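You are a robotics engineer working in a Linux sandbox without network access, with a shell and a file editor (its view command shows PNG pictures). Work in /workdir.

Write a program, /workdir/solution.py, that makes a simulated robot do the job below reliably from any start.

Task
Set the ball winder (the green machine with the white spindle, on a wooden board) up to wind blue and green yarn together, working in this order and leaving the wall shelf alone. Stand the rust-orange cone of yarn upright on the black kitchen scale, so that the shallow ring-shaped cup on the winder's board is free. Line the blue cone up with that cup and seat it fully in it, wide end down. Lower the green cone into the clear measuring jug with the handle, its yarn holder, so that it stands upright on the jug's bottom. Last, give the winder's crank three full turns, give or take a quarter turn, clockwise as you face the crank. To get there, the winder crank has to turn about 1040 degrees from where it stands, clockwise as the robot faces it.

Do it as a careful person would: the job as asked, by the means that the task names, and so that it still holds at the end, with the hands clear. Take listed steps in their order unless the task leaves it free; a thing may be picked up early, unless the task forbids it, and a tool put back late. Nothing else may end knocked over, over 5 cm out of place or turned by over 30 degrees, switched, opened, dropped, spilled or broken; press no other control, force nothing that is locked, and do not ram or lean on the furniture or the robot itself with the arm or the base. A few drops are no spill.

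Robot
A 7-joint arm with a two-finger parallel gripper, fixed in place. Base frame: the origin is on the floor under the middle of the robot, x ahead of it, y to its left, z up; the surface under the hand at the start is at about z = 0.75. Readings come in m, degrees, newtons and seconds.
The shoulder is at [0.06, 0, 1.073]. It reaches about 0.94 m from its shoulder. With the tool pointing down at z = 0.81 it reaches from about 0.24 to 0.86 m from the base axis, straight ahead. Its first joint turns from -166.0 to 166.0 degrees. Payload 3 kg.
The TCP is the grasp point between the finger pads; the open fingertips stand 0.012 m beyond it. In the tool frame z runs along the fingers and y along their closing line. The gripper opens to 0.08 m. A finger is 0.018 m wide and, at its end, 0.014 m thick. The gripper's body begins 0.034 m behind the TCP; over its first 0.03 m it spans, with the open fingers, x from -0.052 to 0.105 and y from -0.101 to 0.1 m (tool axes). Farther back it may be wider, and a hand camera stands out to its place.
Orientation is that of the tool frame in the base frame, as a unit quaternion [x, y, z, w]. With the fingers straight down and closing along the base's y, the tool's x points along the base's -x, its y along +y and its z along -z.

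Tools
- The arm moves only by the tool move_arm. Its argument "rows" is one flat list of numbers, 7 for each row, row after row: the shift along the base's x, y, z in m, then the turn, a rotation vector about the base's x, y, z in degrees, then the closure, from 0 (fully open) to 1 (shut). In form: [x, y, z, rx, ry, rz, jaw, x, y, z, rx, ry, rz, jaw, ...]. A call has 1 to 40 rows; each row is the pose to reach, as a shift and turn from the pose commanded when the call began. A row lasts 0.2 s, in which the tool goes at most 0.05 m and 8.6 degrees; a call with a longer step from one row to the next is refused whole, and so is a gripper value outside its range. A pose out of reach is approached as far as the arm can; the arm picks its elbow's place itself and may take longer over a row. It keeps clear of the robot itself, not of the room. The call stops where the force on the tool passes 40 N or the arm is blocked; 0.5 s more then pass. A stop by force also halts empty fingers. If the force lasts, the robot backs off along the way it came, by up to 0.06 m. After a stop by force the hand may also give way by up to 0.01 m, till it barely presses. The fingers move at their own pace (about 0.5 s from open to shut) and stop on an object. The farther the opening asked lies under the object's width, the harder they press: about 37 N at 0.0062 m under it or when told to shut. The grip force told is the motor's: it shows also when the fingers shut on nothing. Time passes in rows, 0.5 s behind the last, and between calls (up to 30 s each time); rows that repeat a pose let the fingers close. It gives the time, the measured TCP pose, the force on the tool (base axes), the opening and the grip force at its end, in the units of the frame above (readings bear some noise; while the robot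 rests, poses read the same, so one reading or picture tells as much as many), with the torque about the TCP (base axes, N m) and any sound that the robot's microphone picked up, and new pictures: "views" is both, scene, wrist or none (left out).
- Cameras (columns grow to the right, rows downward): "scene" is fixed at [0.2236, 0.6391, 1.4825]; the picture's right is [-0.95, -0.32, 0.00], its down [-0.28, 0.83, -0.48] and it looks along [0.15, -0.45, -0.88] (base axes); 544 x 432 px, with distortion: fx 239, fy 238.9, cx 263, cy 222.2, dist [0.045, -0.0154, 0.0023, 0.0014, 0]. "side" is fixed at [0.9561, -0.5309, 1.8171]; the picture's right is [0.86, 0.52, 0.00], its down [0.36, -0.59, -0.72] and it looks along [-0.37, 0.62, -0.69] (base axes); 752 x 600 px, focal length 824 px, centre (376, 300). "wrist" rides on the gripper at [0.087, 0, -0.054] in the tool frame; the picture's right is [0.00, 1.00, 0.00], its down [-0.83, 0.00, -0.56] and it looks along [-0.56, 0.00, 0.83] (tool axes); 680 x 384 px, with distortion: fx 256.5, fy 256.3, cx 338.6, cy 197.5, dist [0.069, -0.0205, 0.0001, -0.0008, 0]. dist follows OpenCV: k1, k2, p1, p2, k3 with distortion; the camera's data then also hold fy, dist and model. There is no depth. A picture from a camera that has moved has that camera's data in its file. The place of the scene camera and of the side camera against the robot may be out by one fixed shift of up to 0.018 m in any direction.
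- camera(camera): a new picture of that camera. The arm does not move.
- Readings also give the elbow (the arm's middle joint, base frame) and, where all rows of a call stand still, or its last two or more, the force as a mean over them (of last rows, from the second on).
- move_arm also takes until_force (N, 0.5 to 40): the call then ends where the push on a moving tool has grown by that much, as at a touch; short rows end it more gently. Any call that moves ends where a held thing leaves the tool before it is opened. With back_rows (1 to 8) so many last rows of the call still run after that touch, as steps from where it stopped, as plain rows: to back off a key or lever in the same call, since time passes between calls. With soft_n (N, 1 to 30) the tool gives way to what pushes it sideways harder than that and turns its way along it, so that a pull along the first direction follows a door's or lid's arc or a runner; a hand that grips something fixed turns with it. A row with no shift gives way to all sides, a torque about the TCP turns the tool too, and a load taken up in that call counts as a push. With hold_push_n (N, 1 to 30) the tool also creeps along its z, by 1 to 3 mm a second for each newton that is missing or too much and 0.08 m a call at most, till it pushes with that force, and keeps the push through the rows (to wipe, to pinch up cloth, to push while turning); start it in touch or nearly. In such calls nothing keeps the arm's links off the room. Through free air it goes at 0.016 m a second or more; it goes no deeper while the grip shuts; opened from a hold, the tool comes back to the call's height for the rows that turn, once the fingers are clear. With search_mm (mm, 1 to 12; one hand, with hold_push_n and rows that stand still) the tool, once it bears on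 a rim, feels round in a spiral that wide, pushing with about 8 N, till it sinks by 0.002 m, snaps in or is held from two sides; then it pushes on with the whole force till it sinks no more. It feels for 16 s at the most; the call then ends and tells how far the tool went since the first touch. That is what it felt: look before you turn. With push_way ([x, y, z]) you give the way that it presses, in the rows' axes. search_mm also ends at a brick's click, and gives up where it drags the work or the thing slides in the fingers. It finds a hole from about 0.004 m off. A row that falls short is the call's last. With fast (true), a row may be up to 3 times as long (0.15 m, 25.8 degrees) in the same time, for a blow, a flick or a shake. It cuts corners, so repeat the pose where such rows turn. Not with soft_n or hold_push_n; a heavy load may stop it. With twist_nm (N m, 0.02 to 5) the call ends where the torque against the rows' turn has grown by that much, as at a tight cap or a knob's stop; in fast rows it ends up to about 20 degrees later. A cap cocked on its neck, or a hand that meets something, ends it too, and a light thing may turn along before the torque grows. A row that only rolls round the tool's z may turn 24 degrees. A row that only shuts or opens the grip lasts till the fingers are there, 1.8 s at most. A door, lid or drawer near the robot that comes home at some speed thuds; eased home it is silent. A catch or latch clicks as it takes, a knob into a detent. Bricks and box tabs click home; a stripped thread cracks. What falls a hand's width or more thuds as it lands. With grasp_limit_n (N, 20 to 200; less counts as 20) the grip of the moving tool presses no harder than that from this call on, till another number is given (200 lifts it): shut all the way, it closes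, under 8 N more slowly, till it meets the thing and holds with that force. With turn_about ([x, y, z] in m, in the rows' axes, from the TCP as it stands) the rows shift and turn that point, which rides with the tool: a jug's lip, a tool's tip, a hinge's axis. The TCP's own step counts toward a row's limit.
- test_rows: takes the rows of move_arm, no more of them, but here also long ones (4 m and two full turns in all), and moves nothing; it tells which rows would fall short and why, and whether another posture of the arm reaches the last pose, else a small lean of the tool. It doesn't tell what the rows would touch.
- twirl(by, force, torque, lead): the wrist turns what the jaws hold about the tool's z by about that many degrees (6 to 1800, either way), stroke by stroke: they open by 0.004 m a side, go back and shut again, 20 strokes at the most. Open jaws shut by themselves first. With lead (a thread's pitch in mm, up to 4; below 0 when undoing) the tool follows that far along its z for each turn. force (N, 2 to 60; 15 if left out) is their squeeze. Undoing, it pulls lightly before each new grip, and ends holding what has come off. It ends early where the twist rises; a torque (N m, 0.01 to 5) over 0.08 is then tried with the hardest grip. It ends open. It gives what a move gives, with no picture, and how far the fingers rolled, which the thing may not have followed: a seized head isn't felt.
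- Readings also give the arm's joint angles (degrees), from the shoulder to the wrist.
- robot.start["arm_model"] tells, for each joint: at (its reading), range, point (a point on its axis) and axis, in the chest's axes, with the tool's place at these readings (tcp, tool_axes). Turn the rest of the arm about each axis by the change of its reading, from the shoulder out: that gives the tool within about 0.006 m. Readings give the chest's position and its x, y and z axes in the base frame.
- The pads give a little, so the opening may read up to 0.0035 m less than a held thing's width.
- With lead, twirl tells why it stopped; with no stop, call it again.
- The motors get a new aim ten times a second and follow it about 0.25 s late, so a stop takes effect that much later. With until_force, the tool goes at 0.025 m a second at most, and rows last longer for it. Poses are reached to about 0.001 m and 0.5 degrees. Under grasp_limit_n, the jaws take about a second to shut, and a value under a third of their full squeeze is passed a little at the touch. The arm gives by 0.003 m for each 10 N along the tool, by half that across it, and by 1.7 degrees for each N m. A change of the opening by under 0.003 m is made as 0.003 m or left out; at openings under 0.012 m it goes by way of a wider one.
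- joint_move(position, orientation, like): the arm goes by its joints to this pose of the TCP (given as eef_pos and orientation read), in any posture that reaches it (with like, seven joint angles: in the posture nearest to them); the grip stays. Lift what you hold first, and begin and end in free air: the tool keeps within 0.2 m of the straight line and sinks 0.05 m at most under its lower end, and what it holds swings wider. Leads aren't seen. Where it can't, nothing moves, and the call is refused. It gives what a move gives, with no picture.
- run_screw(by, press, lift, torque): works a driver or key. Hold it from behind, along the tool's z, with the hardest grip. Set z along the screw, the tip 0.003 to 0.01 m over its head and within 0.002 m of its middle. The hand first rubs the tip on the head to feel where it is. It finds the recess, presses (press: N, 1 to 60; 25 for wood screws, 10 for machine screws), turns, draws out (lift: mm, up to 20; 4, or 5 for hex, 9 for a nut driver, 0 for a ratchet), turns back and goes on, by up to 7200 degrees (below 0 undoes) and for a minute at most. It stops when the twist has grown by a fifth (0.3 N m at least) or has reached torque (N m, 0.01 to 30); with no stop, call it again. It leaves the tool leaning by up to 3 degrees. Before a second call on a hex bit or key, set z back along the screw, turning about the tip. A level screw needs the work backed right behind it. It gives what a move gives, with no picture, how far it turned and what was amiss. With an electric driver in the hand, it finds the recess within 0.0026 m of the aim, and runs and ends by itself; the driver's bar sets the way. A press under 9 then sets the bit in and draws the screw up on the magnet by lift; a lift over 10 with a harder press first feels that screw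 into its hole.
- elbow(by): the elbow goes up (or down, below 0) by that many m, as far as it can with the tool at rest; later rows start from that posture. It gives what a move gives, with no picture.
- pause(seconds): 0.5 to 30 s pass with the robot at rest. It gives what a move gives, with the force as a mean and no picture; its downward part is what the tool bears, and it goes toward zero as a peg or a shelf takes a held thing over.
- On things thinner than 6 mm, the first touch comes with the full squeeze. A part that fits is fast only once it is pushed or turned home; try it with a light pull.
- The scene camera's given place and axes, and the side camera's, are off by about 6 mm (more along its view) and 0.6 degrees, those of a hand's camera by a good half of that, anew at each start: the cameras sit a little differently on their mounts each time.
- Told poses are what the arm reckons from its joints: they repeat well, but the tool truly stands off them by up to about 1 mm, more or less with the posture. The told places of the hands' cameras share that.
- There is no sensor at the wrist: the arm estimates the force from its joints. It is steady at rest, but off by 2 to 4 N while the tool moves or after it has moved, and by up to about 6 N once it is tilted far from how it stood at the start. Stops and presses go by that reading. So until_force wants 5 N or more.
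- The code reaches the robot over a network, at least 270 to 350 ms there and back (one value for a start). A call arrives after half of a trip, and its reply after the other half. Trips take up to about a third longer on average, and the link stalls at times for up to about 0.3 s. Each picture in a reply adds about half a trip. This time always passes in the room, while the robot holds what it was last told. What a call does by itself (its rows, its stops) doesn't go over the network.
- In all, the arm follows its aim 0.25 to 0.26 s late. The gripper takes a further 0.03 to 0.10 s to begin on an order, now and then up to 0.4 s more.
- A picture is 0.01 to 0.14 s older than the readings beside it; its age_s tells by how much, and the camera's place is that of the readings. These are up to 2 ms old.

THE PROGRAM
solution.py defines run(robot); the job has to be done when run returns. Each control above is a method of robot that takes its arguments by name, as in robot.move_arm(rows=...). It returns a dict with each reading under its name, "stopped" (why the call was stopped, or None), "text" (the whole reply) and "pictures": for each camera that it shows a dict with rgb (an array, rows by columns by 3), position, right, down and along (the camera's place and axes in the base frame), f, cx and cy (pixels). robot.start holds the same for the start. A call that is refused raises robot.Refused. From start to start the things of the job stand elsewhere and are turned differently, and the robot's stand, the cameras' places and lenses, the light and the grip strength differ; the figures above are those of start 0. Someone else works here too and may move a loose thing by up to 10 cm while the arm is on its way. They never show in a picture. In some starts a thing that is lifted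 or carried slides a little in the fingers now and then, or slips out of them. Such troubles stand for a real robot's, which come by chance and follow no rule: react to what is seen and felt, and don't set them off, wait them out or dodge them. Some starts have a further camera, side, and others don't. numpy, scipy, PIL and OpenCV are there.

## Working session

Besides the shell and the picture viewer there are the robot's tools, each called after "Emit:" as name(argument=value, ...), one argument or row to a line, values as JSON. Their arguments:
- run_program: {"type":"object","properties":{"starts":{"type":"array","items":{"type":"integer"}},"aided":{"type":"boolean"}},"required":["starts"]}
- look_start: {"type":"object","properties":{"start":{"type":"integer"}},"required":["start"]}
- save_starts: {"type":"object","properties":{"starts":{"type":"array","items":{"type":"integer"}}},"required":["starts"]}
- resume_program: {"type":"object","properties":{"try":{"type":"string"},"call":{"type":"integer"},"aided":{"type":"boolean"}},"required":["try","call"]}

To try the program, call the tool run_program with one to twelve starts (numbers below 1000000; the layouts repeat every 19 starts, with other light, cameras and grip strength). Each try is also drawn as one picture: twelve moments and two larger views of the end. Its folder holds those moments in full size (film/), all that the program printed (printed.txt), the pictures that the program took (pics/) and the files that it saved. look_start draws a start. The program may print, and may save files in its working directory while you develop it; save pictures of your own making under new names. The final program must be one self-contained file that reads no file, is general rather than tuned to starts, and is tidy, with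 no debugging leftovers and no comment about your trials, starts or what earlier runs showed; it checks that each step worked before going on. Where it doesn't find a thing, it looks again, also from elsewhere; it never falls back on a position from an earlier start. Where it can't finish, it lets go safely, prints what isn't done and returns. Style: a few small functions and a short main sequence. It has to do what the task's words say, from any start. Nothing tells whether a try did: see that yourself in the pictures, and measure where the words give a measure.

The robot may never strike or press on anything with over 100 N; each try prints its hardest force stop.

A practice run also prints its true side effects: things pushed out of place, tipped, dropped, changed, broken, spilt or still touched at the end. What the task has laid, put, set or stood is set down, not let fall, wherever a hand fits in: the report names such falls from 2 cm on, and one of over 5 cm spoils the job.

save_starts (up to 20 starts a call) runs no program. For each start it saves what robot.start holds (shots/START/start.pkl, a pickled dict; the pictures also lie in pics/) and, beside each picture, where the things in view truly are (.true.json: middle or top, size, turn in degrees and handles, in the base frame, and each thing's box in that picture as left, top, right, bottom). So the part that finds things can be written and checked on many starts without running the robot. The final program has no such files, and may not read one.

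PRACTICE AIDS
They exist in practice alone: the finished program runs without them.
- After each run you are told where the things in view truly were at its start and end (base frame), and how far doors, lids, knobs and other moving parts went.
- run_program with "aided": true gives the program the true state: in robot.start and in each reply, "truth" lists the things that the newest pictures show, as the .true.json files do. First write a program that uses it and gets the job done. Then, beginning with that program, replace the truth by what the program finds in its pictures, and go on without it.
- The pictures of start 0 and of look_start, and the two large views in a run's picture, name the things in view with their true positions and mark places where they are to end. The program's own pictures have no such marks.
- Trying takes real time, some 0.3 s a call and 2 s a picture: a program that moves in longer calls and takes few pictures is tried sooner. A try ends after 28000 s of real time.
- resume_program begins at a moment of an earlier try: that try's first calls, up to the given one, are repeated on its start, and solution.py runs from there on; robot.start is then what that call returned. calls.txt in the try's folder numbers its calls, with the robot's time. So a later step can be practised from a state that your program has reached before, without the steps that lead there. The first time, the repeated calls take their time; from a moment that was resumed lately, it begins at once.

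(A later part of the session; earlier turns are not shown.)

Emit:
run_program(
  starts=[2001,2002,2003,2004,2005,2006,2007,2008,2009,2010],
)

```text
start 2001: the program ran to its end; ended at 422 s after 192 calls; force stops 0; side effects: none; picture: runs/033_start2001/film.png
truly, at the start (base frame, m): cone of yarn middle [0.835, 0.02, 0.825], turned -90.0 degrees; kitchen scale pan top [0.658, 0.58, 0.768], turned -90.0 degrees; cone of yarn middle [0.41, 0.221, 0.809], turned -132.0 degrees; cone cup of the ball winder top [0.835, 0.02, 0.766], turned -90.0 degrees; cone of yarn middle [0.359, 0.334, 0.809], turned 143.0 degrees; dye jug top [0.399, 0.549, 0.754], turned 173.0 degrees; winder crank middle [0.576, 0.001, 0.83], turned to 40.0 degrees (shut 0.0, open 360.0); counter key middle [0.55, 0.132, 0.807], slid to -0.0 (shut 0.0, open 0.005); stirring stick middle [0.765, 0.147, 1.235], turned -90.0 degrees; number wheel middle [0.546, 0.154, 0.777], turned to -0.0 degrees (shut 0.0, open 360.0); row counter middle [0.55, 0.15, 0.775], turned -90.0 degrees; winder spindle middle [0.685, 0.02, 0.838], turned to 200.0 degrees (shut 0.0, open 360.0)
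truly, at the end (base frame, m): cone of yarn middle [0.653, 0.574, 0.827], turned -12.0 degrees; kitchen scale pan top [0.658, 0.58, 0.768], turned -90.0 degrees; cone of yarn middle [0.836, 0.02, 0.825], turned -163.0 degrees; cone cup of the ball winder top [0.835, 0.02, 0.766], turned -90.0 degrees; cone of yarn middle [0.399, 0.547, 0.813], turned -109.0 degrees; dye jug top [0.399, 0.549, 0.754], turned 173.0 degrees; winder crank middle [0.576, 0.012, 0.836], turned to 1095.7 degrees (shut 0.0, open 360.0); winder spindle middle [0.685, 0.02, 0.838], turned to 5478.3 degrees (shut 0.0, open 360.0); counter key middle [0.55, 0.132, 0.807], slid to -0.0 (shut 0.0, open 0.005); number wheel middle [0.546, 0.154, 0.777], turned to -0.0 degrees (shut 0.0, open 360.0); row counter middle [0.55, 0.15, 0.775], turned -90.0 degrees; weaving comb middle [0.71, 0.16, 0.755], turned -90.0 degrees; lap loom middle [0.71, -0.21, 0.767], turned -90.0 degrees; yellow weft row middle [0.722, -0.21, 0.781], slid to 0.06 (shut 0.0, open 0.09); stirring stick middle [0.765, 0.147, 1.235], turned -90.0 degrees; rubber stamp middle [0.77, 0.26, 0.789], turned -90.0 degrees
truly, parts that move: winder crank turns from 0 (shut) to 360 (open) degrees: 40 at the start, 40 to 1095.7 on the way, 1095.7 at the end; counter key slides from 0 (shut) to 5 (open) mm: -0 at the start, -0 to -0 on the way, -0 at the end; number wheel turns from 0 (shut) to 360 (open) degrees: -0 at the start, -0 to -0 on the way, -0 at the end; winder spindle turns from 0 (shut) to 360 (open) degrees: 200 at the start, 200 to 5478.3 on the way, 5478.3 at the end; kitchen scale tare button slides from 0 (shut) to 2 (open) mm: -0 at the start, -0 to -0 on the way, -0 at the end; button box lid turns from 0 (shut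) to 100 (open) degrees: -0 at the start, -0 to -0 on the way, -0 at the end; mister trigger turns from 0 (shut) to 20 (open) degrees: -0 at the start, -0 to -0 on the way, -0 at the end; yellow weft row slides from 0 (shut) to 90 (open) mm: 60 at the start, 60 to 60 on the way, 60 at the end
done: rust cone onto the scale
the blue cone slipped out of the fingers
done: blue cone into the cup
done: green cone into the jug
done: three turns of the crank

start 2002: the program ran to its end; ended at 397 s after 175 calls; force stops 0; side effects: none; picture: runs/033_start2002/film.png
truly, at the start (base frame, m): cone of yarn middle [0.859, 0.393, 0.825], turned -45.0 degrees; kitchen scale pan top [0.338, 0.663, 0.768], turned -45.0 degrees; cone of yarn middle [0.568, 0.15, 0.809], turned 86.0 degrees; cone cup of the ball winder top [0.859, 0.393, 0.766], turned -45.0 degrees; cone of yarn middle [0.349, 0.299, 0.809], turned -86.0 degrees; dye jug top [0.158, 0.408, 0.754], turned -6.0 degrees; winder crank middle [0.689, 0.196, 0.83], turned to 40.0 degrees (shut 0.0, open 360.0); counter key middle [0.578, 0.27, 0.807], slid to -0.0 (shut 0.0, open 0.005); stirring stick middle [0.719, 0.433, 1.235], turned -45.0 degrees; number wheel middle [0.56, 0.283, 0.777], turned to -0.0 degrees (shut 0.0, open 360.0); row counter middle [0.566, 0.283, 0.775], turned -45.0 degrees; measuring jug middle [0.172, 0.407, 0.822], turned -6.0 degrees; index card middle [0.421, 0.449, 0.75], turned -45.0 degrees
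truly, at the end (base frame, m): cone of yarn middle [0.34, 0.663, 0.827], turned -63.0 degrees; kitchen scale pan top [0.338, 0.663, 0.768], turned -45.0 degrees; cone of yarn middle [0.857, 0.394, 0.825], turned 156.0 degrees; cone cup of the ball winder top [0.859, 0.393, 0.766], turned -45.0 degrees; cone of yarn middle [0.153, 0.406, 0.813], turned 134.0 degrees; dye jug top [0.158, 0.408, 0.754], turned -6.0 degrees; winder crank middle [0.681, 0.204, 0.836], turned to 1095.5 degrees (shut 0.0, open 360.0); winder spindle middle [0.753, 0.287, 0.838], turned to 5477.4 degrees (shut 0.0, open 360.0); counter key middle [0.578, 0.27, 0.807], slid to -0.0 (shut 0.0, open 0.005); lap loom middle [0.933, 0.142, 0.767], turned -45.0 degrees; row counter middle [0.566, 0.283, 0.775], turned -45.0 degrees; yellow weft row middle [0.942, 0.151, 0.781], slid to 0.06 (shut 0.0, open 0.09); weaving comb middle [0.672, 0.403, 0.755], turned -45.0 degrees; stirring stick middle [0.719, 0.433, 1.235], turned -45.0 degrees; folded calico middle [0.993, -0.11, 0.755], its own corners [[0.883, -0.09, 0.753], [1.009, -0.218, 0.754], [1.015, -0.215, 0.759], [0.887, -0.089, 0.759]], 54% lying open; rubber stamp middle [0.643, 0.516, 0.789], turned -45.0 degrees
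truly, parts that move: winder crank turns from 0 (shut) to 360 (open) degrees: 40 at the start, 40 to 1095.5 on the way, 1095.5 at the end; counter key slides from 0 (shut) to 5 (open) mm: -0 at the start, -0 to -0 on the way, -0 at the end; number wheel turns from 0 (shut) to 360 (open) degrees: -0 at the start, -0 to -0 on the way, -0 at the end; kitchen scale tare button slides from 0 (shut) to 2 (open) mm: -0 at the start, -0 to -0 on the way, -0 at the end; winder spindle turns from 0 (shut) to 360 (open) degrees: 200 at the start, 200 to 5477.4 on the way, 5477.4 at the end; carder feed roller turns from 0 (shut) to 360 (open) degrees: 0 at the start, 0 to 0 on the way, 0 at the end; yellow weft row slides from 0 (shut) to 90 (open) mm: 60 at the start, 60 to 60 on the way, 60 at the end; button box lid turns from 0 (shut) to 100 (open) degrees: -0 at the start, -0 to -0 on the way, -0 at the end
done: rust cone onto the scale
done: blue cone into the cup
done: green cone into the jug
done: three turns of the crank

start 2003: the program ran to its end; ended at 378 s after 164 calls; force stops 0; side effects: none; picture: runs/033_start2003/film.png
truly, at the start (base frame, m): cone of yarn middle [0.718, 0.534, 0.825], turned -45.0 degrees; kitchen scale pan top [0.197, 0.805, 0.768], turned -45.0 degrees; cone of yarn middle [0.39, 0.288, 0.809], turned 174.0 degrees; cone cup of the ball winder top [0.718, 0.534, 0.766], turned -45.0 degrees; cone of yarn middle [0.143, 0.369, 0.809], turned -23.0 degrees; dye jug top [0.011, 0.544, 0.754], turned 63.0 degrees; winder crank middle [0.548, 0.337, 0.83], turned to 40.0 degrees (shut 0.0, open 360.0); measuring jug middle [0.017, 0.557, 0.822], turned 63.0 degrees; kitchen scale tare button middle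 [0.162, 0.692, 0.769], slid to -0.0 (shut 0.0, open 0.002); index card middle [0.279, 0.59, 0.75], turned -45.0 degrees; sponge middle [-0.12, 0.643, 0.766]
truly, at the end (base frame, m): cone of yarn middle [0.199, 0.805, 0.827], turned -54.0 degrees; kitchen scale pan top [0.197, 0.805, 0.768], turned -45.0 degrees; cone of yarn middle [0.718, 0.533, 0.825], turned -108.0 degrees; cone cup of the ball winder top [0.718, 0.534, 0.766], turned -45.0 degrees; cone of yarn middle [0.011, 0.543, 0.813], turned -26.0 degrees; dye jug top [0.011, 0.543, 0.754], turned 63.0 degrees; winder crank middle [0.541, 0.344, 0.836], turned to 1098.0 degrees (shut 0.0, open 360.0); winder spindle middle [0.612, 0.428, 0.838], turned to 5490.0 degrees (shut 0.0, open 360.0); counter key middle [0.437, 0.412, 0.807], slid to -0.0 (shut 0.0, open 0.005); lap loom middle [0.792, 0.283, 0.767], turned -45.0 degrees; row counter middle [0.424, 0.424, 0.775], turned -45.0 degrees; number wheel middle [0.418, 0.424, 0.777], turned to -0.0 degrees (shut 0.0, open 360.0); yellow weft row middle [0.801, 0.292, 0.781], slid to 0.06 (shut 0.0, open 0.09); stirring stick middle [0.578, 0.575, 1.235], turned -45.0 degrees; weaving comb middle [0.53, 0.544, 0.755], turned -45.0 degrees; tape measure middle [0.735, 0.523, 1.263], turned -45.0 degrees
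truly, parts that move: winder crank turns from 0 (shut) to 360 (open) degrees: 40 at the start, 40 to 1098 on the way, 1098 at the end; kitchen scale tare button slides from 0 (shut) to 2 (open) mm: -0 at the start, -0 to -0 on the way, -0 at the end; counter key slides from 0 (shut) to 5 (open) mm: -0 at the start, -0 to -0 on the way, -0 at the end; number wheel turns from 0 (shut) to 360 (open) degrees: -0 at the start, -0 to -0 on the way, -0 at the end; winder spindle turns from 0 (shut) to 360 (open) degrees: 200 at the start, 200 to 5490 on the way, 5490 at the end; button box lid turns from 0 (shut) to 100 (open) degrees: -0 at the start, -0 to -0 on the way, -0 at the end; mister trigger turns from 0 (shut) to 20 (open) degrees: -0 at the start, -0 to -0 on the way, -0 at the end; carder feed roller turns from 0 (shut) to 360 (open) degrees: 0 at the start, 0 to 0 on the way, 0 at the end
done: rust cone onto the scale
done: blue cone into the cup
done: green cone into the jug
done: three turns of the crank

start 2004: the program ran to its end; ended at 407 s after 183 calls; force stops 0; side effects: none; picture: runs/033_start2004/film.png
truly, at the start (base frame, m): cone of yarn middle [0.859, 0.392, 0.825], turned -45.0 degrees; kitchen scale pan top [0.338, 0.663, 0.768], turned -45.0 degrees; cone of yarn middle [0.544, -0.054, 0.809], turned 127.0 degrees; cone cup of the ball winder top [0.859, 0.392, 0.766], turned -45.0 degrees; cone of yarn middle [0.461, 0.113, 0.809], turned -83.0 degrees; dye jug top [0.314, 0.28, 0.754], turned 169.0 degrees; winder crank middle [0.689, 0.196, 0.83], turned to 40.0 degrees (shut 0.0, open 360.0); measuring jug middle [0.3, 0.283, 0.822], turned 169.0 degrees; sponge middle [0.021, 0.502, 0.766];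 kitchen scale tare button middle [0.303, 0.551, 0.769], slid to -0.0 (shut 0.0, open 0.002); index card middle [0.421, 0.449, 0.75], turned -45.0 degrees; kitchen scale middle [0.325, 0.651, 0.759], turned -45.0 degrees
truly, at the end (base frame, m): cone of yarn middle [0.339, 0.661, 0.827], turned -64.0 degrees; kitchen scale pan top [0.338, 0.663, 0.768], turned -45.0 degrees; cone of yarn middle [0.859, 0.394, 0.825], turned -117.0 degrees; cone cup of the ball winder top [0.859, 0.392, 0.766], turned -45.0 degrees; cone of yarn middle [0.315, 0.281, 0.813], turned -121.0 degrees; dye jug top [0.314, 0.281, 0.754], turned 169.0 degrees; winder crank middle [0.681, 0.204, 0.836], turned to 1095.5 degrees (shut 0.0, open 360.0); winder spindle middle [0.753, 0.286, 0.838], turned to 5477.5 degrees (shut 0.0, open 360.0); counter key middle [0.578, 0.27, 0.807], slid to -0.0 (shut 0.0, open 0.005); lap loom middle [0.933, 0.141, 0.767], turned -45.0 degrees; row counter middle [0.566, 0.283, 0.775], turned -45.0 degrees; yellow weft row middle [0.942, 0.15, 0.781], slid to 0.06 (shut 0.0, open 0.09); number wheel middle [0.56, 0.283, 0.777], turned to -0.0 degrees (shut 0.0, open 360.0); weaving comb middle [0.672, 0.403, 0.755], turned -45.0 degrees; folded calico middle [0.993, -0.11, 0.755], its own corners [[0.883, -0.09, 0.753], [1.009, -0.219, 0.754], [1.015, -0.216, 0.759], [0.887, -0.089, 0.759]], 54% lying open; rubber stamp middle [0.643, 0.516, 0.789], turned -45.0 degrees
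truly, parts that move: winder crank turns from 0 (shut) to 360 (open) degrees: 40 at the start, 40 to 1095.5 on the way, 1095.5 at the end; kitchen scale tare button slides from 0 (shut) to 2 (open) mm: -0 at the start, -0 to -0 on the way, -0 at the end; counter key slides from 0 (shut) to 5 (open) mm: -0 at the start, -0 to -0 on the way, -0 at the end; mister trigger turns from 0 (shut) to 20 (open) degrees: -0 at the start, -0 to -0 on the way, -0 at the end; number wheel turns from 0 (shut) to 360 (open) degrees: -0 at the start, -0 to -0 on the way, -0 at the end; winder spindle turns from 0 (shut) to 360 (open) degrees: 200 at the start, 200 to 5477.5 on the way, 5477.5 at the end; carder feed roller turns from 0 (shut) to 360 (open) degrees: 0 at the start, 0 to 0 on the way, 0 at the end; carder drum crank turns from 0 (shut) to 360 (open) degrees: 0 at the start, 0 to 0 on the way, 0 at the end
done: rust cone onto the scale
done: blue cone into the cup
done: green cone into the jug
done: three turns of the crank

start 2005: the program ran to its end; ended at 394 s after 174 calls; force stops 0; side effects: none; picture: runs/033_start2005/film.png
truly, at the start (base frame, m): cone of yarn middle [0.885, -0.28, 0.825], turned -90.0 degrees; kitchen scale pan top [0.708, 0.28, 0.768], turned -90.0 degrees; cone of yarn middle [0.347, -0.055, 0.809], turned 167.0 degrees; cone cup of the ball winder top [0.885, -0.28, 0.766], turned -90.0 degrees; cone of yarn middle [0.376, 0.044, 0.809], turned 91.0 degrees; dye jug top [0.358, 0.262, 0.754], turned -99.0 degrees; winder crank middle [0.626, -0.299, 0.83], turned to 40.0 degrees (shut 0.0, open 360.0)
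truly, at the end (base frame, m): cone of yarn middle [0.704, 0.284, 0.827], turned -107.0 degrees; kitchen scale pan top [0.708, 0.28, 0.768], turned -90.0 degrees; cone of yarn middle [0.883, -0.278, 0.825], turned 18.0 degrees; cone cup of the ball winder top [0.885, -0.28, 0.766], turned -90.0 degrees; cone of yarn middle [0.36, 0.264, 0.813], turned -74.0 degrees; dye jug top [0.358, 0.262, 0.754], turned -99.0 degrees; winder crank middle [0.626, -0.288, 0.836], turned to 1095.2 degrees (shut 0.0, open 360.0); winder spindle middle [0.735, -0.28, 0.838], turned to 5476.0 degrees (shut 0.0, open 360.0); counter key middle [0.6, -0.168, 0.807], slid to -0.0 (shut 0.0, open 0.005); lap loom middle [0.76, -0.51, 0.767], turned -90.0 degrees; row counter middle [0.6, -0.15, 0.775], turned -90.0 degrees; number wheel middle [0.596, -0.146, 0.777], turned to -0.0 degrees (shut 0.0, open 360.0); yellow weft row middle [0.772, -0.51, 0.781], slid to 0.06 (shut 0.0, open 0.09); weaving comb middle [0.76, -0.14, 0.755], turned -90.0 degrees; stirring stick middle [0.815, -0.153, 1.235], turned -90.0 degrees; folded calico middle [0.624, -0.73, 0.755], its own corners [[0.561, -0.638, 0.753], [0.559, -0.818, 0.754], [0.565, -0.82, 0.759], [0.564, -0.64, 0.759]], 54% lying open
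truly, parts that move: winder crank turns from 0 (shut) to 360 (open) degrees: 40 at the start, 40 to 1095.2 on the way, 1095.2 at the end; counter key slides from 0 (shut) to 5 (open) mm: -0 at the start, -0 to -0 on the way, -0 at the end; number wheel turns from 0 (shut) to 360 (open) degrees: -0 at the start, -0 to -0 on the way, -0 at the end; kitchen scale tare button slides from 0 (shut) to 2 (open) mm: -0 at the start, -0 to -0 on the way, -0 at the end; mister trigger turns from 0 (shut) to 20 (open) degrees: -0 at the start, -0 to -0 on the way, -0 at the end; winder spindle turns from 0 (shut) to 360 (open) degrees: 200 at the start, 200 to 5476 on the way, 5476 at the end; button box lid turns from 0 (shut) to 100 (open) degrees: -0 at the start, -0 to -0 on the way, -0 at the end; carder feed roller turns from 0 (shut) to 360 (open) degrees: 0 at the start, 0 to 0 on the way, 0 at the end
done: rust cone onto the scale
done: blue cone into the cup
done: green cone into the jug
done: three turns of the crank

start 2006: the program ran to its end; ended at 380 s after 166 calls; force stops 0; side effects: none; picture: runs/033_start2006/film.png
truly, at the start (base frame, m): cone of yarn middle [0.428, -0.824, 0.825], turned -135.0 degrees; kitchen scale pan top [0.699, -0.303, 0.768], turned -135.0 degrees; cone of yarn middle [0.068, -0.543, 0.809], turned 131.0 degrees; cone cup of the ball winder top [0.428, -0.824, 0.766], turned -135.0 degrees; cone of yarn middle [0.316, -0.332, 0.809], turned -98.0 degrees; dye jug top [0.47, -0.156, 0.754], turned 2.0 degrees; winder crank middle [0.231, -0.654, 0.83], turned to 40.0 degrees (shut 0.0, open 360.0); counter key middle [0.306, -0.543, 0.807], slid to -0.0 (shut 0.0, open 0.005); stirring stick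 middle [0.469, -0.684, 1.235], turned -135.0 degrees; number wheel middle [0.318, -0.524, 0.777], turned to -0.0 degrees (shut 0.0, open 360.0); row counter middle [0.318, -0.53, 0.775], turned -135.0 degrees; winder spindle middle [0.322, -0.718, 0.838], turned to 200.0 degrees (shut 0.0, open 360.0)
truly, at the end (base frame, m): cone of yarn middle [0.698, -0.304, 0.827], turned -155.0 degrees; kitchen scale pan top [0.699, -0.303, 0.768], turned -135.0 degrees; cone of yarn middle [0.427, -0.823, 0.825], turned -146.0 degrees; cone cup of the ball winder top [0.428, -0.824, 0.766], turned -135.0 degrees; cone of yarn middle [0.474, -0.155, 0.813], turned -156.0 degrees; dye jug top [0.472, -0.156, 0.754], turned 2.0 degrees; winder crank middle [0.239, -0.647, 0.836], turned to 1096.7 degrees (shut 0.0, open 360.0); winder spindle middle [0.322, -0.718, 0.838], turned to 5483.4 degrees (shut 0.0, open 360.0); counter key middle [0.306, -0.543, 0.807], slid to -0.0 (shut 0.0, open 0.005); lap loom middle [0.177, -0.898, 0.767], turned -135.0 degrees; row counter middle [0.318, -0.53, 0.775], turned -135.0 degrees; number wheel middle [0.318, -0.524, 0.777], turned to -0.0 degrees (shut 0.0, open 360.0); yellow weft row middle [0.186, -0.907, 0.781], slid to 0.06 (shut 0.0, open 0.09); weaving comb middle [0.439, -0.636, 0.755], turned -135.0 degrees; stirring stick middle [0.469, -0.684, 1.235], turned -135.0 degrees; rubber stamp middle [0.552, -0.608, 0.789], turned -135.0 degrees
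truly, parts that move: winder crank turns from 0 (shut) to 360 (open) degrees: 40 at the start, 40 to 1096.7 on the way, 1096.7 at the end; counter key slides from 0 (shut) to 5 (open) mm: -0 at the start, -0 to -0 on the way, -0 at the end; number wheel turns from 0 (shut) to 360 (open) degrees: -0 at the start, -0 to -0 on the way, -0 at the end; winder spindle turns from 0 (shut) to 360 (open) degrees: 200 at the start, 200 to 5483.4 on the way, 5483.4 at the end; kitchen scale tare button slides from 0 (shut) to 2 (open) mm: -0 at the start, -0 to -0 on the way, -0 at the end; carder feed roller turns from 0 (shut) to 360 (open) degrees: 0 at the start, 0 to 0 on the way, 0 at the end; carder drum crank turns from 0 (shut) to 360 (open) degrees: 0 at the start, 0 to 0 on the way, 0 at the end; yellow weft row slides from 0 (shut) to 90 (open) mm: 60 at the start, 60 to 60 on the way, 60 at the end
done: rust cone onto the scale
done: blue cone into the cup
done: green cone into the jug
done: three turns of the crank

start 2007: the program ran to its end; ended at 403 s after 180 calls; force stops 0; side effects: none; picture: runs/033_start2007/film.png
truly, at the start (base frame, m): cone of yarn middle [0.835, -0.28, 0.825], turned -90.0 degrees; kitchen scale pan top [0.658, 0.28, 0.768], turned -90.0 degrees; cone of yarn middle [0.449, -0.189, 0.809], turned 25.0 degrees; cone cup of the ball winder top [0.835, -0.28, 0.766], turned -90.0 degrees; cone of yarn middle [0.359, -0.037, 0.809], turned -95.0 degrees; dye jug top [0.332, 0.213, 0.754], turned -90.0 degrees; winder crank middle [0.576, -0.299, 0.83], turned to 40.0 degrees (shut 0.0, open 360.0); counter key middle [0.55, -0.168, 0.807], slid to -0.0 (shut 0.0, open 0.005); number wheel middle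 [0.546, -0.146, 0.777], turned to -0.0 degrees (shut 0.0, open 360.0); row counter middle [0.55, -0.15, 0.775], turned -90.0 degrees; winder spindle middle [0.685, -0.28, 0.838], turned to 200.0 degrees (shut 0.0, open 360.0); stirring stick middle [0.765, -0.153, 1.235], turned -90.0 degrees
truly, at the end (base frame, m): cone of yarn middle [0.656, 0.28, 0.827], turned -45.0 degrees; kitchen scale pan top [0.658, 0.28, 0.768], turned -90.0 degrees; cone of yarn middle [0.835, -0.281, 0.825], turned 41.0 degrees; cone cup of the ball winder top [0.835, -0.28, 0.766], turned -90.0 degrees; cone of yarn middle [0.331, 0.211, 0.813], turned 110.0 degrees; dye jug top [0.332, 0.213, 0.754], turned -90.0 degrees; winder crank middle [0.576, -0.291, 0.835], turned to 1101.5 degrees (shut 0.0, open 360.0); winder spindle middle [0.685, -0.28, 0.838], turned to 5507.4 degrees (shut 0.0, open 360.0); counter key middle [0.55, -0.168, 0.807], slid to -0.0 (shut 0.0, open 0.005); lap loom middle [0.71, -0.51, 0.767], turned -90.0 degrees; row counter middle [0.55, -0.15, 0.775], turned -90.0 degrees; number wheel middle [0.546, -0.146, 0.777], turned to -0.0 degrees (shut 0.0, open 360.0); yellow weft row middle [0.722, -0.51, 0.781], slid to 0.06 (shut 0.0, open 0.09); weaving comb middle [0.71, -0.14, 0.755], turned -90.0 degrees; stirring stick middle [0.765, -0.153, 1.235], turned -90.0 degrees; folded calico middle [0.574, -0.73, 0.755], its own corners [[0.51, -0.638, 0.753], [0.509, -0.818, 0.754], [0.515, -0.82, 0.759], [0.514, -0.64, 0.759]], 54% lying open
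truly, parts that move: winder crank turns from 0 (shut) to 360 (open) degrees: 40 at the start, 40 to 1101.5 on the way, 1101.5 at the end; counter key slides from 0 (shut) to 5 (open) mm: -0 at the start, -0 to -0 on the way, -0 at the end; number wheel turns from 0 (shut) to 360 (open) degrees: -0 at the start, -0 to -0 on the way, -0 at the end; winder spindle turns from 0 (shut) to 360 (open) degrees: 200 at the start, 200 to 5507.4 on the way, 5507.4 at the end; kitchen scale tare button slides from 0 (shut) to 2 (open) mm: -0 at the start, -0 to -0 on the way, -0 at the end; mister trigger turns from 0 (shut) to 20 (open) degrees: -0 at the start, -0 to -0 on the way, -0 at the end; button box lid turns from 0 (shut) to 100 (open) degrees: -0 at the start, -0 to -0 on the way, -0 at the end; yellow weft row slides from 0 (shut) to 90 (open) mm: 60 at the start, 60 to 60 on the way, 60 at the end
done: rust cone onto the scale
done: blue cone into the cup
done: green cone into the jug
done: three turns of the crank

start 2008: the program ran to its end; ended at 431 s after 194 calls; force stops 0; side effects: none; picture: runs/033_start2008/film.png
truly, at the start (base frame, m): cone of yarn middle [0.885, -0.33, 0.825], turned -90.0 degrees; kitchen scale pan top [0.708, 0.23, 0.768], turned -90.0 degrees; cone of yarn middle [0.386, -0.231, 0.809], turned 76.0 degrees; cone cup of the ball winder top [0.885, -0.33, 0.766], turned -90.0 degrees; cone of yarn middle [0.468, -0.004, 0.809], turned -42.0 degrees; dye jug top [0.42, 0.136, 0.754], turned 169.0 degrees; winder crank middle [0.626, -0.349, 0.83], turned to 40.0 degrees (shut 0.0, open 360.0); measuring jug middle [0.406, 0.139, 0.822], turned 169.0 degrees; kitchen scale tare button middle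 [0.604, 0.175, 0.769], slid to -0.0 (shut 0.0, open 0.002); index card middle [0.615, 0.02, 0.75], turned -90.0 degrees; kitchen scale middle [0.69, 0.23, 0.759], turned -90.0 degrees; sponge middle [0.37, 0.34, 0.766]; ink pad middle [0.76, 0.03, 0.758], turned -90.0 degrees; counter key middle [0.6, -0.218, 0.807], slid to -0.0 (shut 0.0, open 0.005); number wheel middle [0.596, -0.196, 0.777], turned to -0.0 degrees (shut 0.0, open 360.0); row counter middle [0.6, -0.2, 0.775], turned -90.0 degrees
truly, at the end (base frame, m): cone of yarn middle [0.708, 0.229, 0.827], turned -110.0 degrees; kitchen scale pan top [0.708, 0.23, 0.768], turned -90.0 degrees; cone of yarn middle [0.884, -0.331, 0.825], turned -167.0 degrees; cone cup of the ball winder top [0.885, -0.33, 0.766], turned -90.0 degrees; cone of yarn middle [0.419, 0.133, 0.813], turned -160.0 degrees; dye jug top [0.42, 0.136, 0.754], turned 169.0 degrees; winder crank middle [0.626, -0.339, 0.836], turned to 1098.0 degrees (shut 0.0, open 360.0); winder spindle middle [0.735, -0.33, 0.838], turned to 5489.9 degrees (shut 0.0, open 360.0); counter key middle [0.6, -0.218, 0.807], slid to -0.0 (shut 0.0, open 0.005); lap loom middle [0.76, -0.56, 0.767], turned -90.0 degrees; row counter middle [0.6, -0.2, 0.775], turned -90.0 degrees; number wheel middle [0.596, -0.196, 0.777], turned to -0.0 degrees (shut 0.0, open 360.0); yellow weft row middle [0.772, -0.56, 0.781], slid to 0.06 (shut 0.0, open 0.09); weaving comb middle [0.76, -0.19, 0.755], turned -90.0 degrees; stirring stick middle [0.815, -0.203, 1.235], turned -90.0 degrees; folded calico middle [0.624, -0.78, 0.755], its own corners [[0.56, -0.688, 0.753], [0.559, -0.868, 0.754], [0.565, -0.87, 0.759], [0.564, -0.69, 0.759]], 54% lying open
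truly, parts that move: winder crank turns from 0 (shut) to 360 (open) degrees: 40 at the start, 40 to 1098 on the way, 1098 at the end; kitchen scale tare button slides from 0 (shut) to 2 (open) mm: -0 at the start, -0 to -0 on the way, -0 at the end; counter key slides from 0 (shut) to 5 (open) mm: -0 at the start, -0 to -0 on the way, -0 at the end; number wheel turns from 0 (shut) to 360 (open) degrees: -0 at the start, -0 to -0 on the way, -0 at the end; mister trigger turns from 0 (shut) to 20 (open) degrees: -0 at the start, -0 to -0 on the way, -0 at the end; winder spindle turns from 0 (shut) to 360 (open) degrees: 200 at the start, 200 to 5489.9 on the way, 5489.9 at the end; yellow weft row slides from 0 (shut) to 90 (open) mm: 60 at the start, 60 to 60 on the way, 60 at the end; carder feed roller turns from 0 (shut) to 360 (open) degrees: 0 at the start, 0 to 0 on the way, 0 at the end
done: rust cone onto the scale
done: blue cone into the cup
done: green cone into the jug
done: three turns of the crank

start 2009: the program ran to its end; ended at 394 s after 176 calls; force stops 0; side effects: none; picture: runs/033_start2009/film.png
truly, at the start (base frame, m): cone of yarn middle [0.357, -0.824, 0.825], turned -135.0 degrees; kitchen scale pan top [0.628, -0.303, 0.768], turned -135.0 degrees; cone of yarn middle [0.063, -0.48, 0.809], turned 119.0 degrees; cone of yarn middle [0.214, -0.266, 0.809], turned -163.0 degrees; dye jug top [0.362, -0.083, 0.754], turned -137.0 degrees; winder crank middle [0.161, -0.654, 0.83], turned to 40.0 degrees (shut 0.0, open 360.0); measuring jug middle [0.351, -0.093, 0.822], turned -137.0 degrees; kitchen scale tare button middle [0.516, -0.268, 0.769], slid to -0.0 (shut 0.0, open 0.002); index card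 middle [0.414, -0.385, 0.75], turned -135.0 degrees; ink pad middle [0.523, -0.481, 0.758], turned -135.0 degrees; counter key middle [0.235, -0.543, 0.807], slid to -0.0 (shut 0.0, open 0.005); number wheel middle [0.248, -0.524, 0.777], turned to -0.0 degrees (shut 0.0, open 360.0); kitchen scale middle [0.615, -0.29, 0.759], turned -135.0 degrees; row counter middle [0.248, -0.53, 0.775], turned -135.0 degrees; cone of yarn middle [0.692, -0.508, 1.289], turned -135.0 degrees; stirring stick middle [0.398, -0.684, 1.235], turned -135.0 degrees
truly, at the end (base frame, m): cone of yarn middle [0.627, -0.303, 0.827], turned -103.0 degrees; kitchen scale pan top [0.628, -0.303, 0.768], turned -135.0 degrees; cone of yarn middle [0.358, -0.822, 0.825], turned 159.0 degrees; cone of yarn middle [0.364, -0.082, 0.813], turned -149.0 degrees; dye jug top [0.362, -0.083, 0.754], turned -137.0 degrees; winder crank middle [0.168, -0.647, 0.836], turned to 1097.1 degrees (shut 0.0, open 360.0); winder spindle middle [0.251, -0.718, 0.838], turned to 5485.3 degrees (shut 0.0, open 360.0); counter key middle [0.235, -0.543, 0.807], slid to -0.0 (shut 0.0, open 0.005); lap loom middle [0.106, -0.898, 0.767], turned -135.0 degrees; row counter middle [0.248, -0.53, 0.775], turned -135.0 degrees; yellow weft row middle [0.115, -0.907, 0.781], slid to 0.06 (shut 0.0, open 0.09); weaving comb middle [0.368, -0.636, 0.755], turned -135.0 degrees; stirring stick middle [0.398, -0.684, 1.235], turned -135.0 degrees; rubber stamp middle [0.481, -0.608, 0.789], turned -135.0 degrees; folded calico middle [-0.145, -0.958, 0.755], its own corners [[-0.125, -0.848, 0.753], [-0.254, -0.974, 0.754], [-0.251, -0.98, 0.759], [-0.125, -0.851, 0.759]], 54% lying open; tape measure middle [0.347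, -0.841, 1.263], turned -135.0 degrees
truly, parts that move: winder crank turns from 0 (shut) to 360 (open) degrees: 40 at the start, 40 to 1097.1 on the way, 1097.1 at the end; kitchen scale tare button slides from 0 (shut) to 2 (open) mm: -0 at the start, -0 to -0 on the way, -0 at the end; counter key slides from 0 (shut) to 5 (open) mm: -0 at the start, -0 to -0 on the way, -0 at the end; number wheel turns from 0 (shut) to 360 (open) degrees: -0 at the start, -0 to -0 on the way, -0 at the end; mister trigger turns from 0 (shut) to 20 (open) degrees: -0 at the start, -0 to -0 on the way, -0 at the end; winder spindle turns from 0 (shut) to 360 (open) degrees: 200 at the start, 200 to 5485.3 on the way, 5485.3 at the end; button box lid turns from 0 (shut) to 100 (open) degrees: -0 at the start, -0 to -0 on the way, -0 at the end; carder feed roller turns from 0 (shut) to 360 (open) degrees: 0 at the start, 0 to 0 on the way, 0 at the end
done: rust cone onto the scale
done: blue cone into the cup
done: green cone into the jug
done: three turns of the crank

start 2010: the program ran to its end; ended at 406 s after 177 calls; force stops 0; side effects: none; picture: runs/033_start2010/film.png
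truly, at the start (base frame, m): cone of yarn middle [0.859, 0.392, 0.825], turned -45.0 degrees; kitchen scale pan top [0.338, 0.663, 0.768], turned -45.0 degrees; cone of yarn middle [0.645, 0.127, 0.809], turned 31.0 degrees; cone cup of the ball winder top [0.859, 0.392, 0.766], turned -45.0 degrees; cone of yarn middle [0.369, 0.264, 0.809], turned -146.0 degrees; dye jug top [0.187, 0.39, 0.754], turned -8.0 degrees; winder crank middle [0.689, 0.196, 0.83], turned to 40.0 degrees (shut 0.0, open 360.0); counter key middle [0.578, 0.27, 0.807], slid to -0.0 (shut 0.0, open 0.005); number wheel middle [0.56, 0.283, 0.777], turned to -0.0 degrees (shut 0.0, open 360.0); row counter middle [0.566, 0.283, 0.775], turned -45.0 degrees; measuring jug middle [0.201, 0.388, 0.822], turned -8.0 degrees; stirring stick middle [0.719, 0.433, 1.235], turned -45.0 degrees
truly, at the end (base frame, m): cone of yarn middle [0.339, 0.662, 0.827], turned -64.0 degrees; kitchen scale pan top [0.338, 0.663, 0.768], turned -45.0 degrees; cone of yarn middle [0.862, 0.394, 0.825], turned -36.0 degrees; cone cup of the ball winder top [0.859, 0.392, 0.766], turned -45.0 degrees; cone of yarn middle [0.188, 0.389, 0.813], turned 127.0 degrees; dye jug top [0.187, 0.39, 0.754], turned -8.0 degrees; winder crank middle [0.682, 0.203, 0.836], turned to 1097.9 degrees (shut 0.0, open 360.0); winder spindle middle [0.753, 0.286, 0.838], turned to 5489.3 degrees (shut 0.0, open 360.0); counter key middle [0.578, 0.27, 0.807], slid to -0.0 (shut 0.0, open 0.005); lap loom middle [0.933, 0.141, 0.767], turned -45.0 degrees; row counter middle [0.566, 0.283, 0.775], turned -45.0 degrees; yellow weft row middle [0.942, 0.15, 0.781], slid to 0.06 (shut 0.0, open 0.09); number wheel middle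 [0.56, 0.283, 0.777], turned to -0.0 degrees (shut 0.0, open 360.0); weaving comb middle [0.672, 0.403, 0.755], turned -45.0 degrees; stirring stick middle [0.719, 0.433, 1.235], turned -45.0 degrees; folded calico middle [0.993, -0.11, 0.755], its own corners [[0.883, -0.09, 0.753], [1.009, -0.219, 0.754], [1.015, -0.216, 0.759], [0.887, -0.089, 0.759]], 54% lying open
truly, parts that move: winder crank turns from 0 (shut) to 360 (open) degrees: 40 at the start, 40 to 1097.9 on the way, 1097.9 at the end; counter key slides from 0 (shut) to 5 (open) mm: -0 at the start, -0 to -0 on the way, -0 at the end; number wheel turns from 0 (shut) to 360 (open) degrees: -0 at the start, -0 to -0 on the way, -0 at the end; kitchen scale tare button slides from 0 (shut) to 2 (open) mm: -0 at the start, -0 to -0 on the way, -0 at the end; mister trigger turns from 0 (shut) to 20 (open) degrees: -0 at the start, -0 to -0 on the way, -0 at the end; winder spindle turns from 0 (shut) to 360 (open) degrees: 200 at the start, 200 to 5489.3 on the way, 5489.3 at the end; yellow weft row slides from 0 (shut) to 90 (open) mm: 60 at the start, 60 to 60 on the way, 60 at the end; button box lid turns from 0 (shut) to 100 (open) degrees: -0 at the start, -0 to -0 on the way, -0 at the end
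done: rust cone onto the scale
done: blue cone into the cup
done: green cone into the jug
done: three turns of the crank
```

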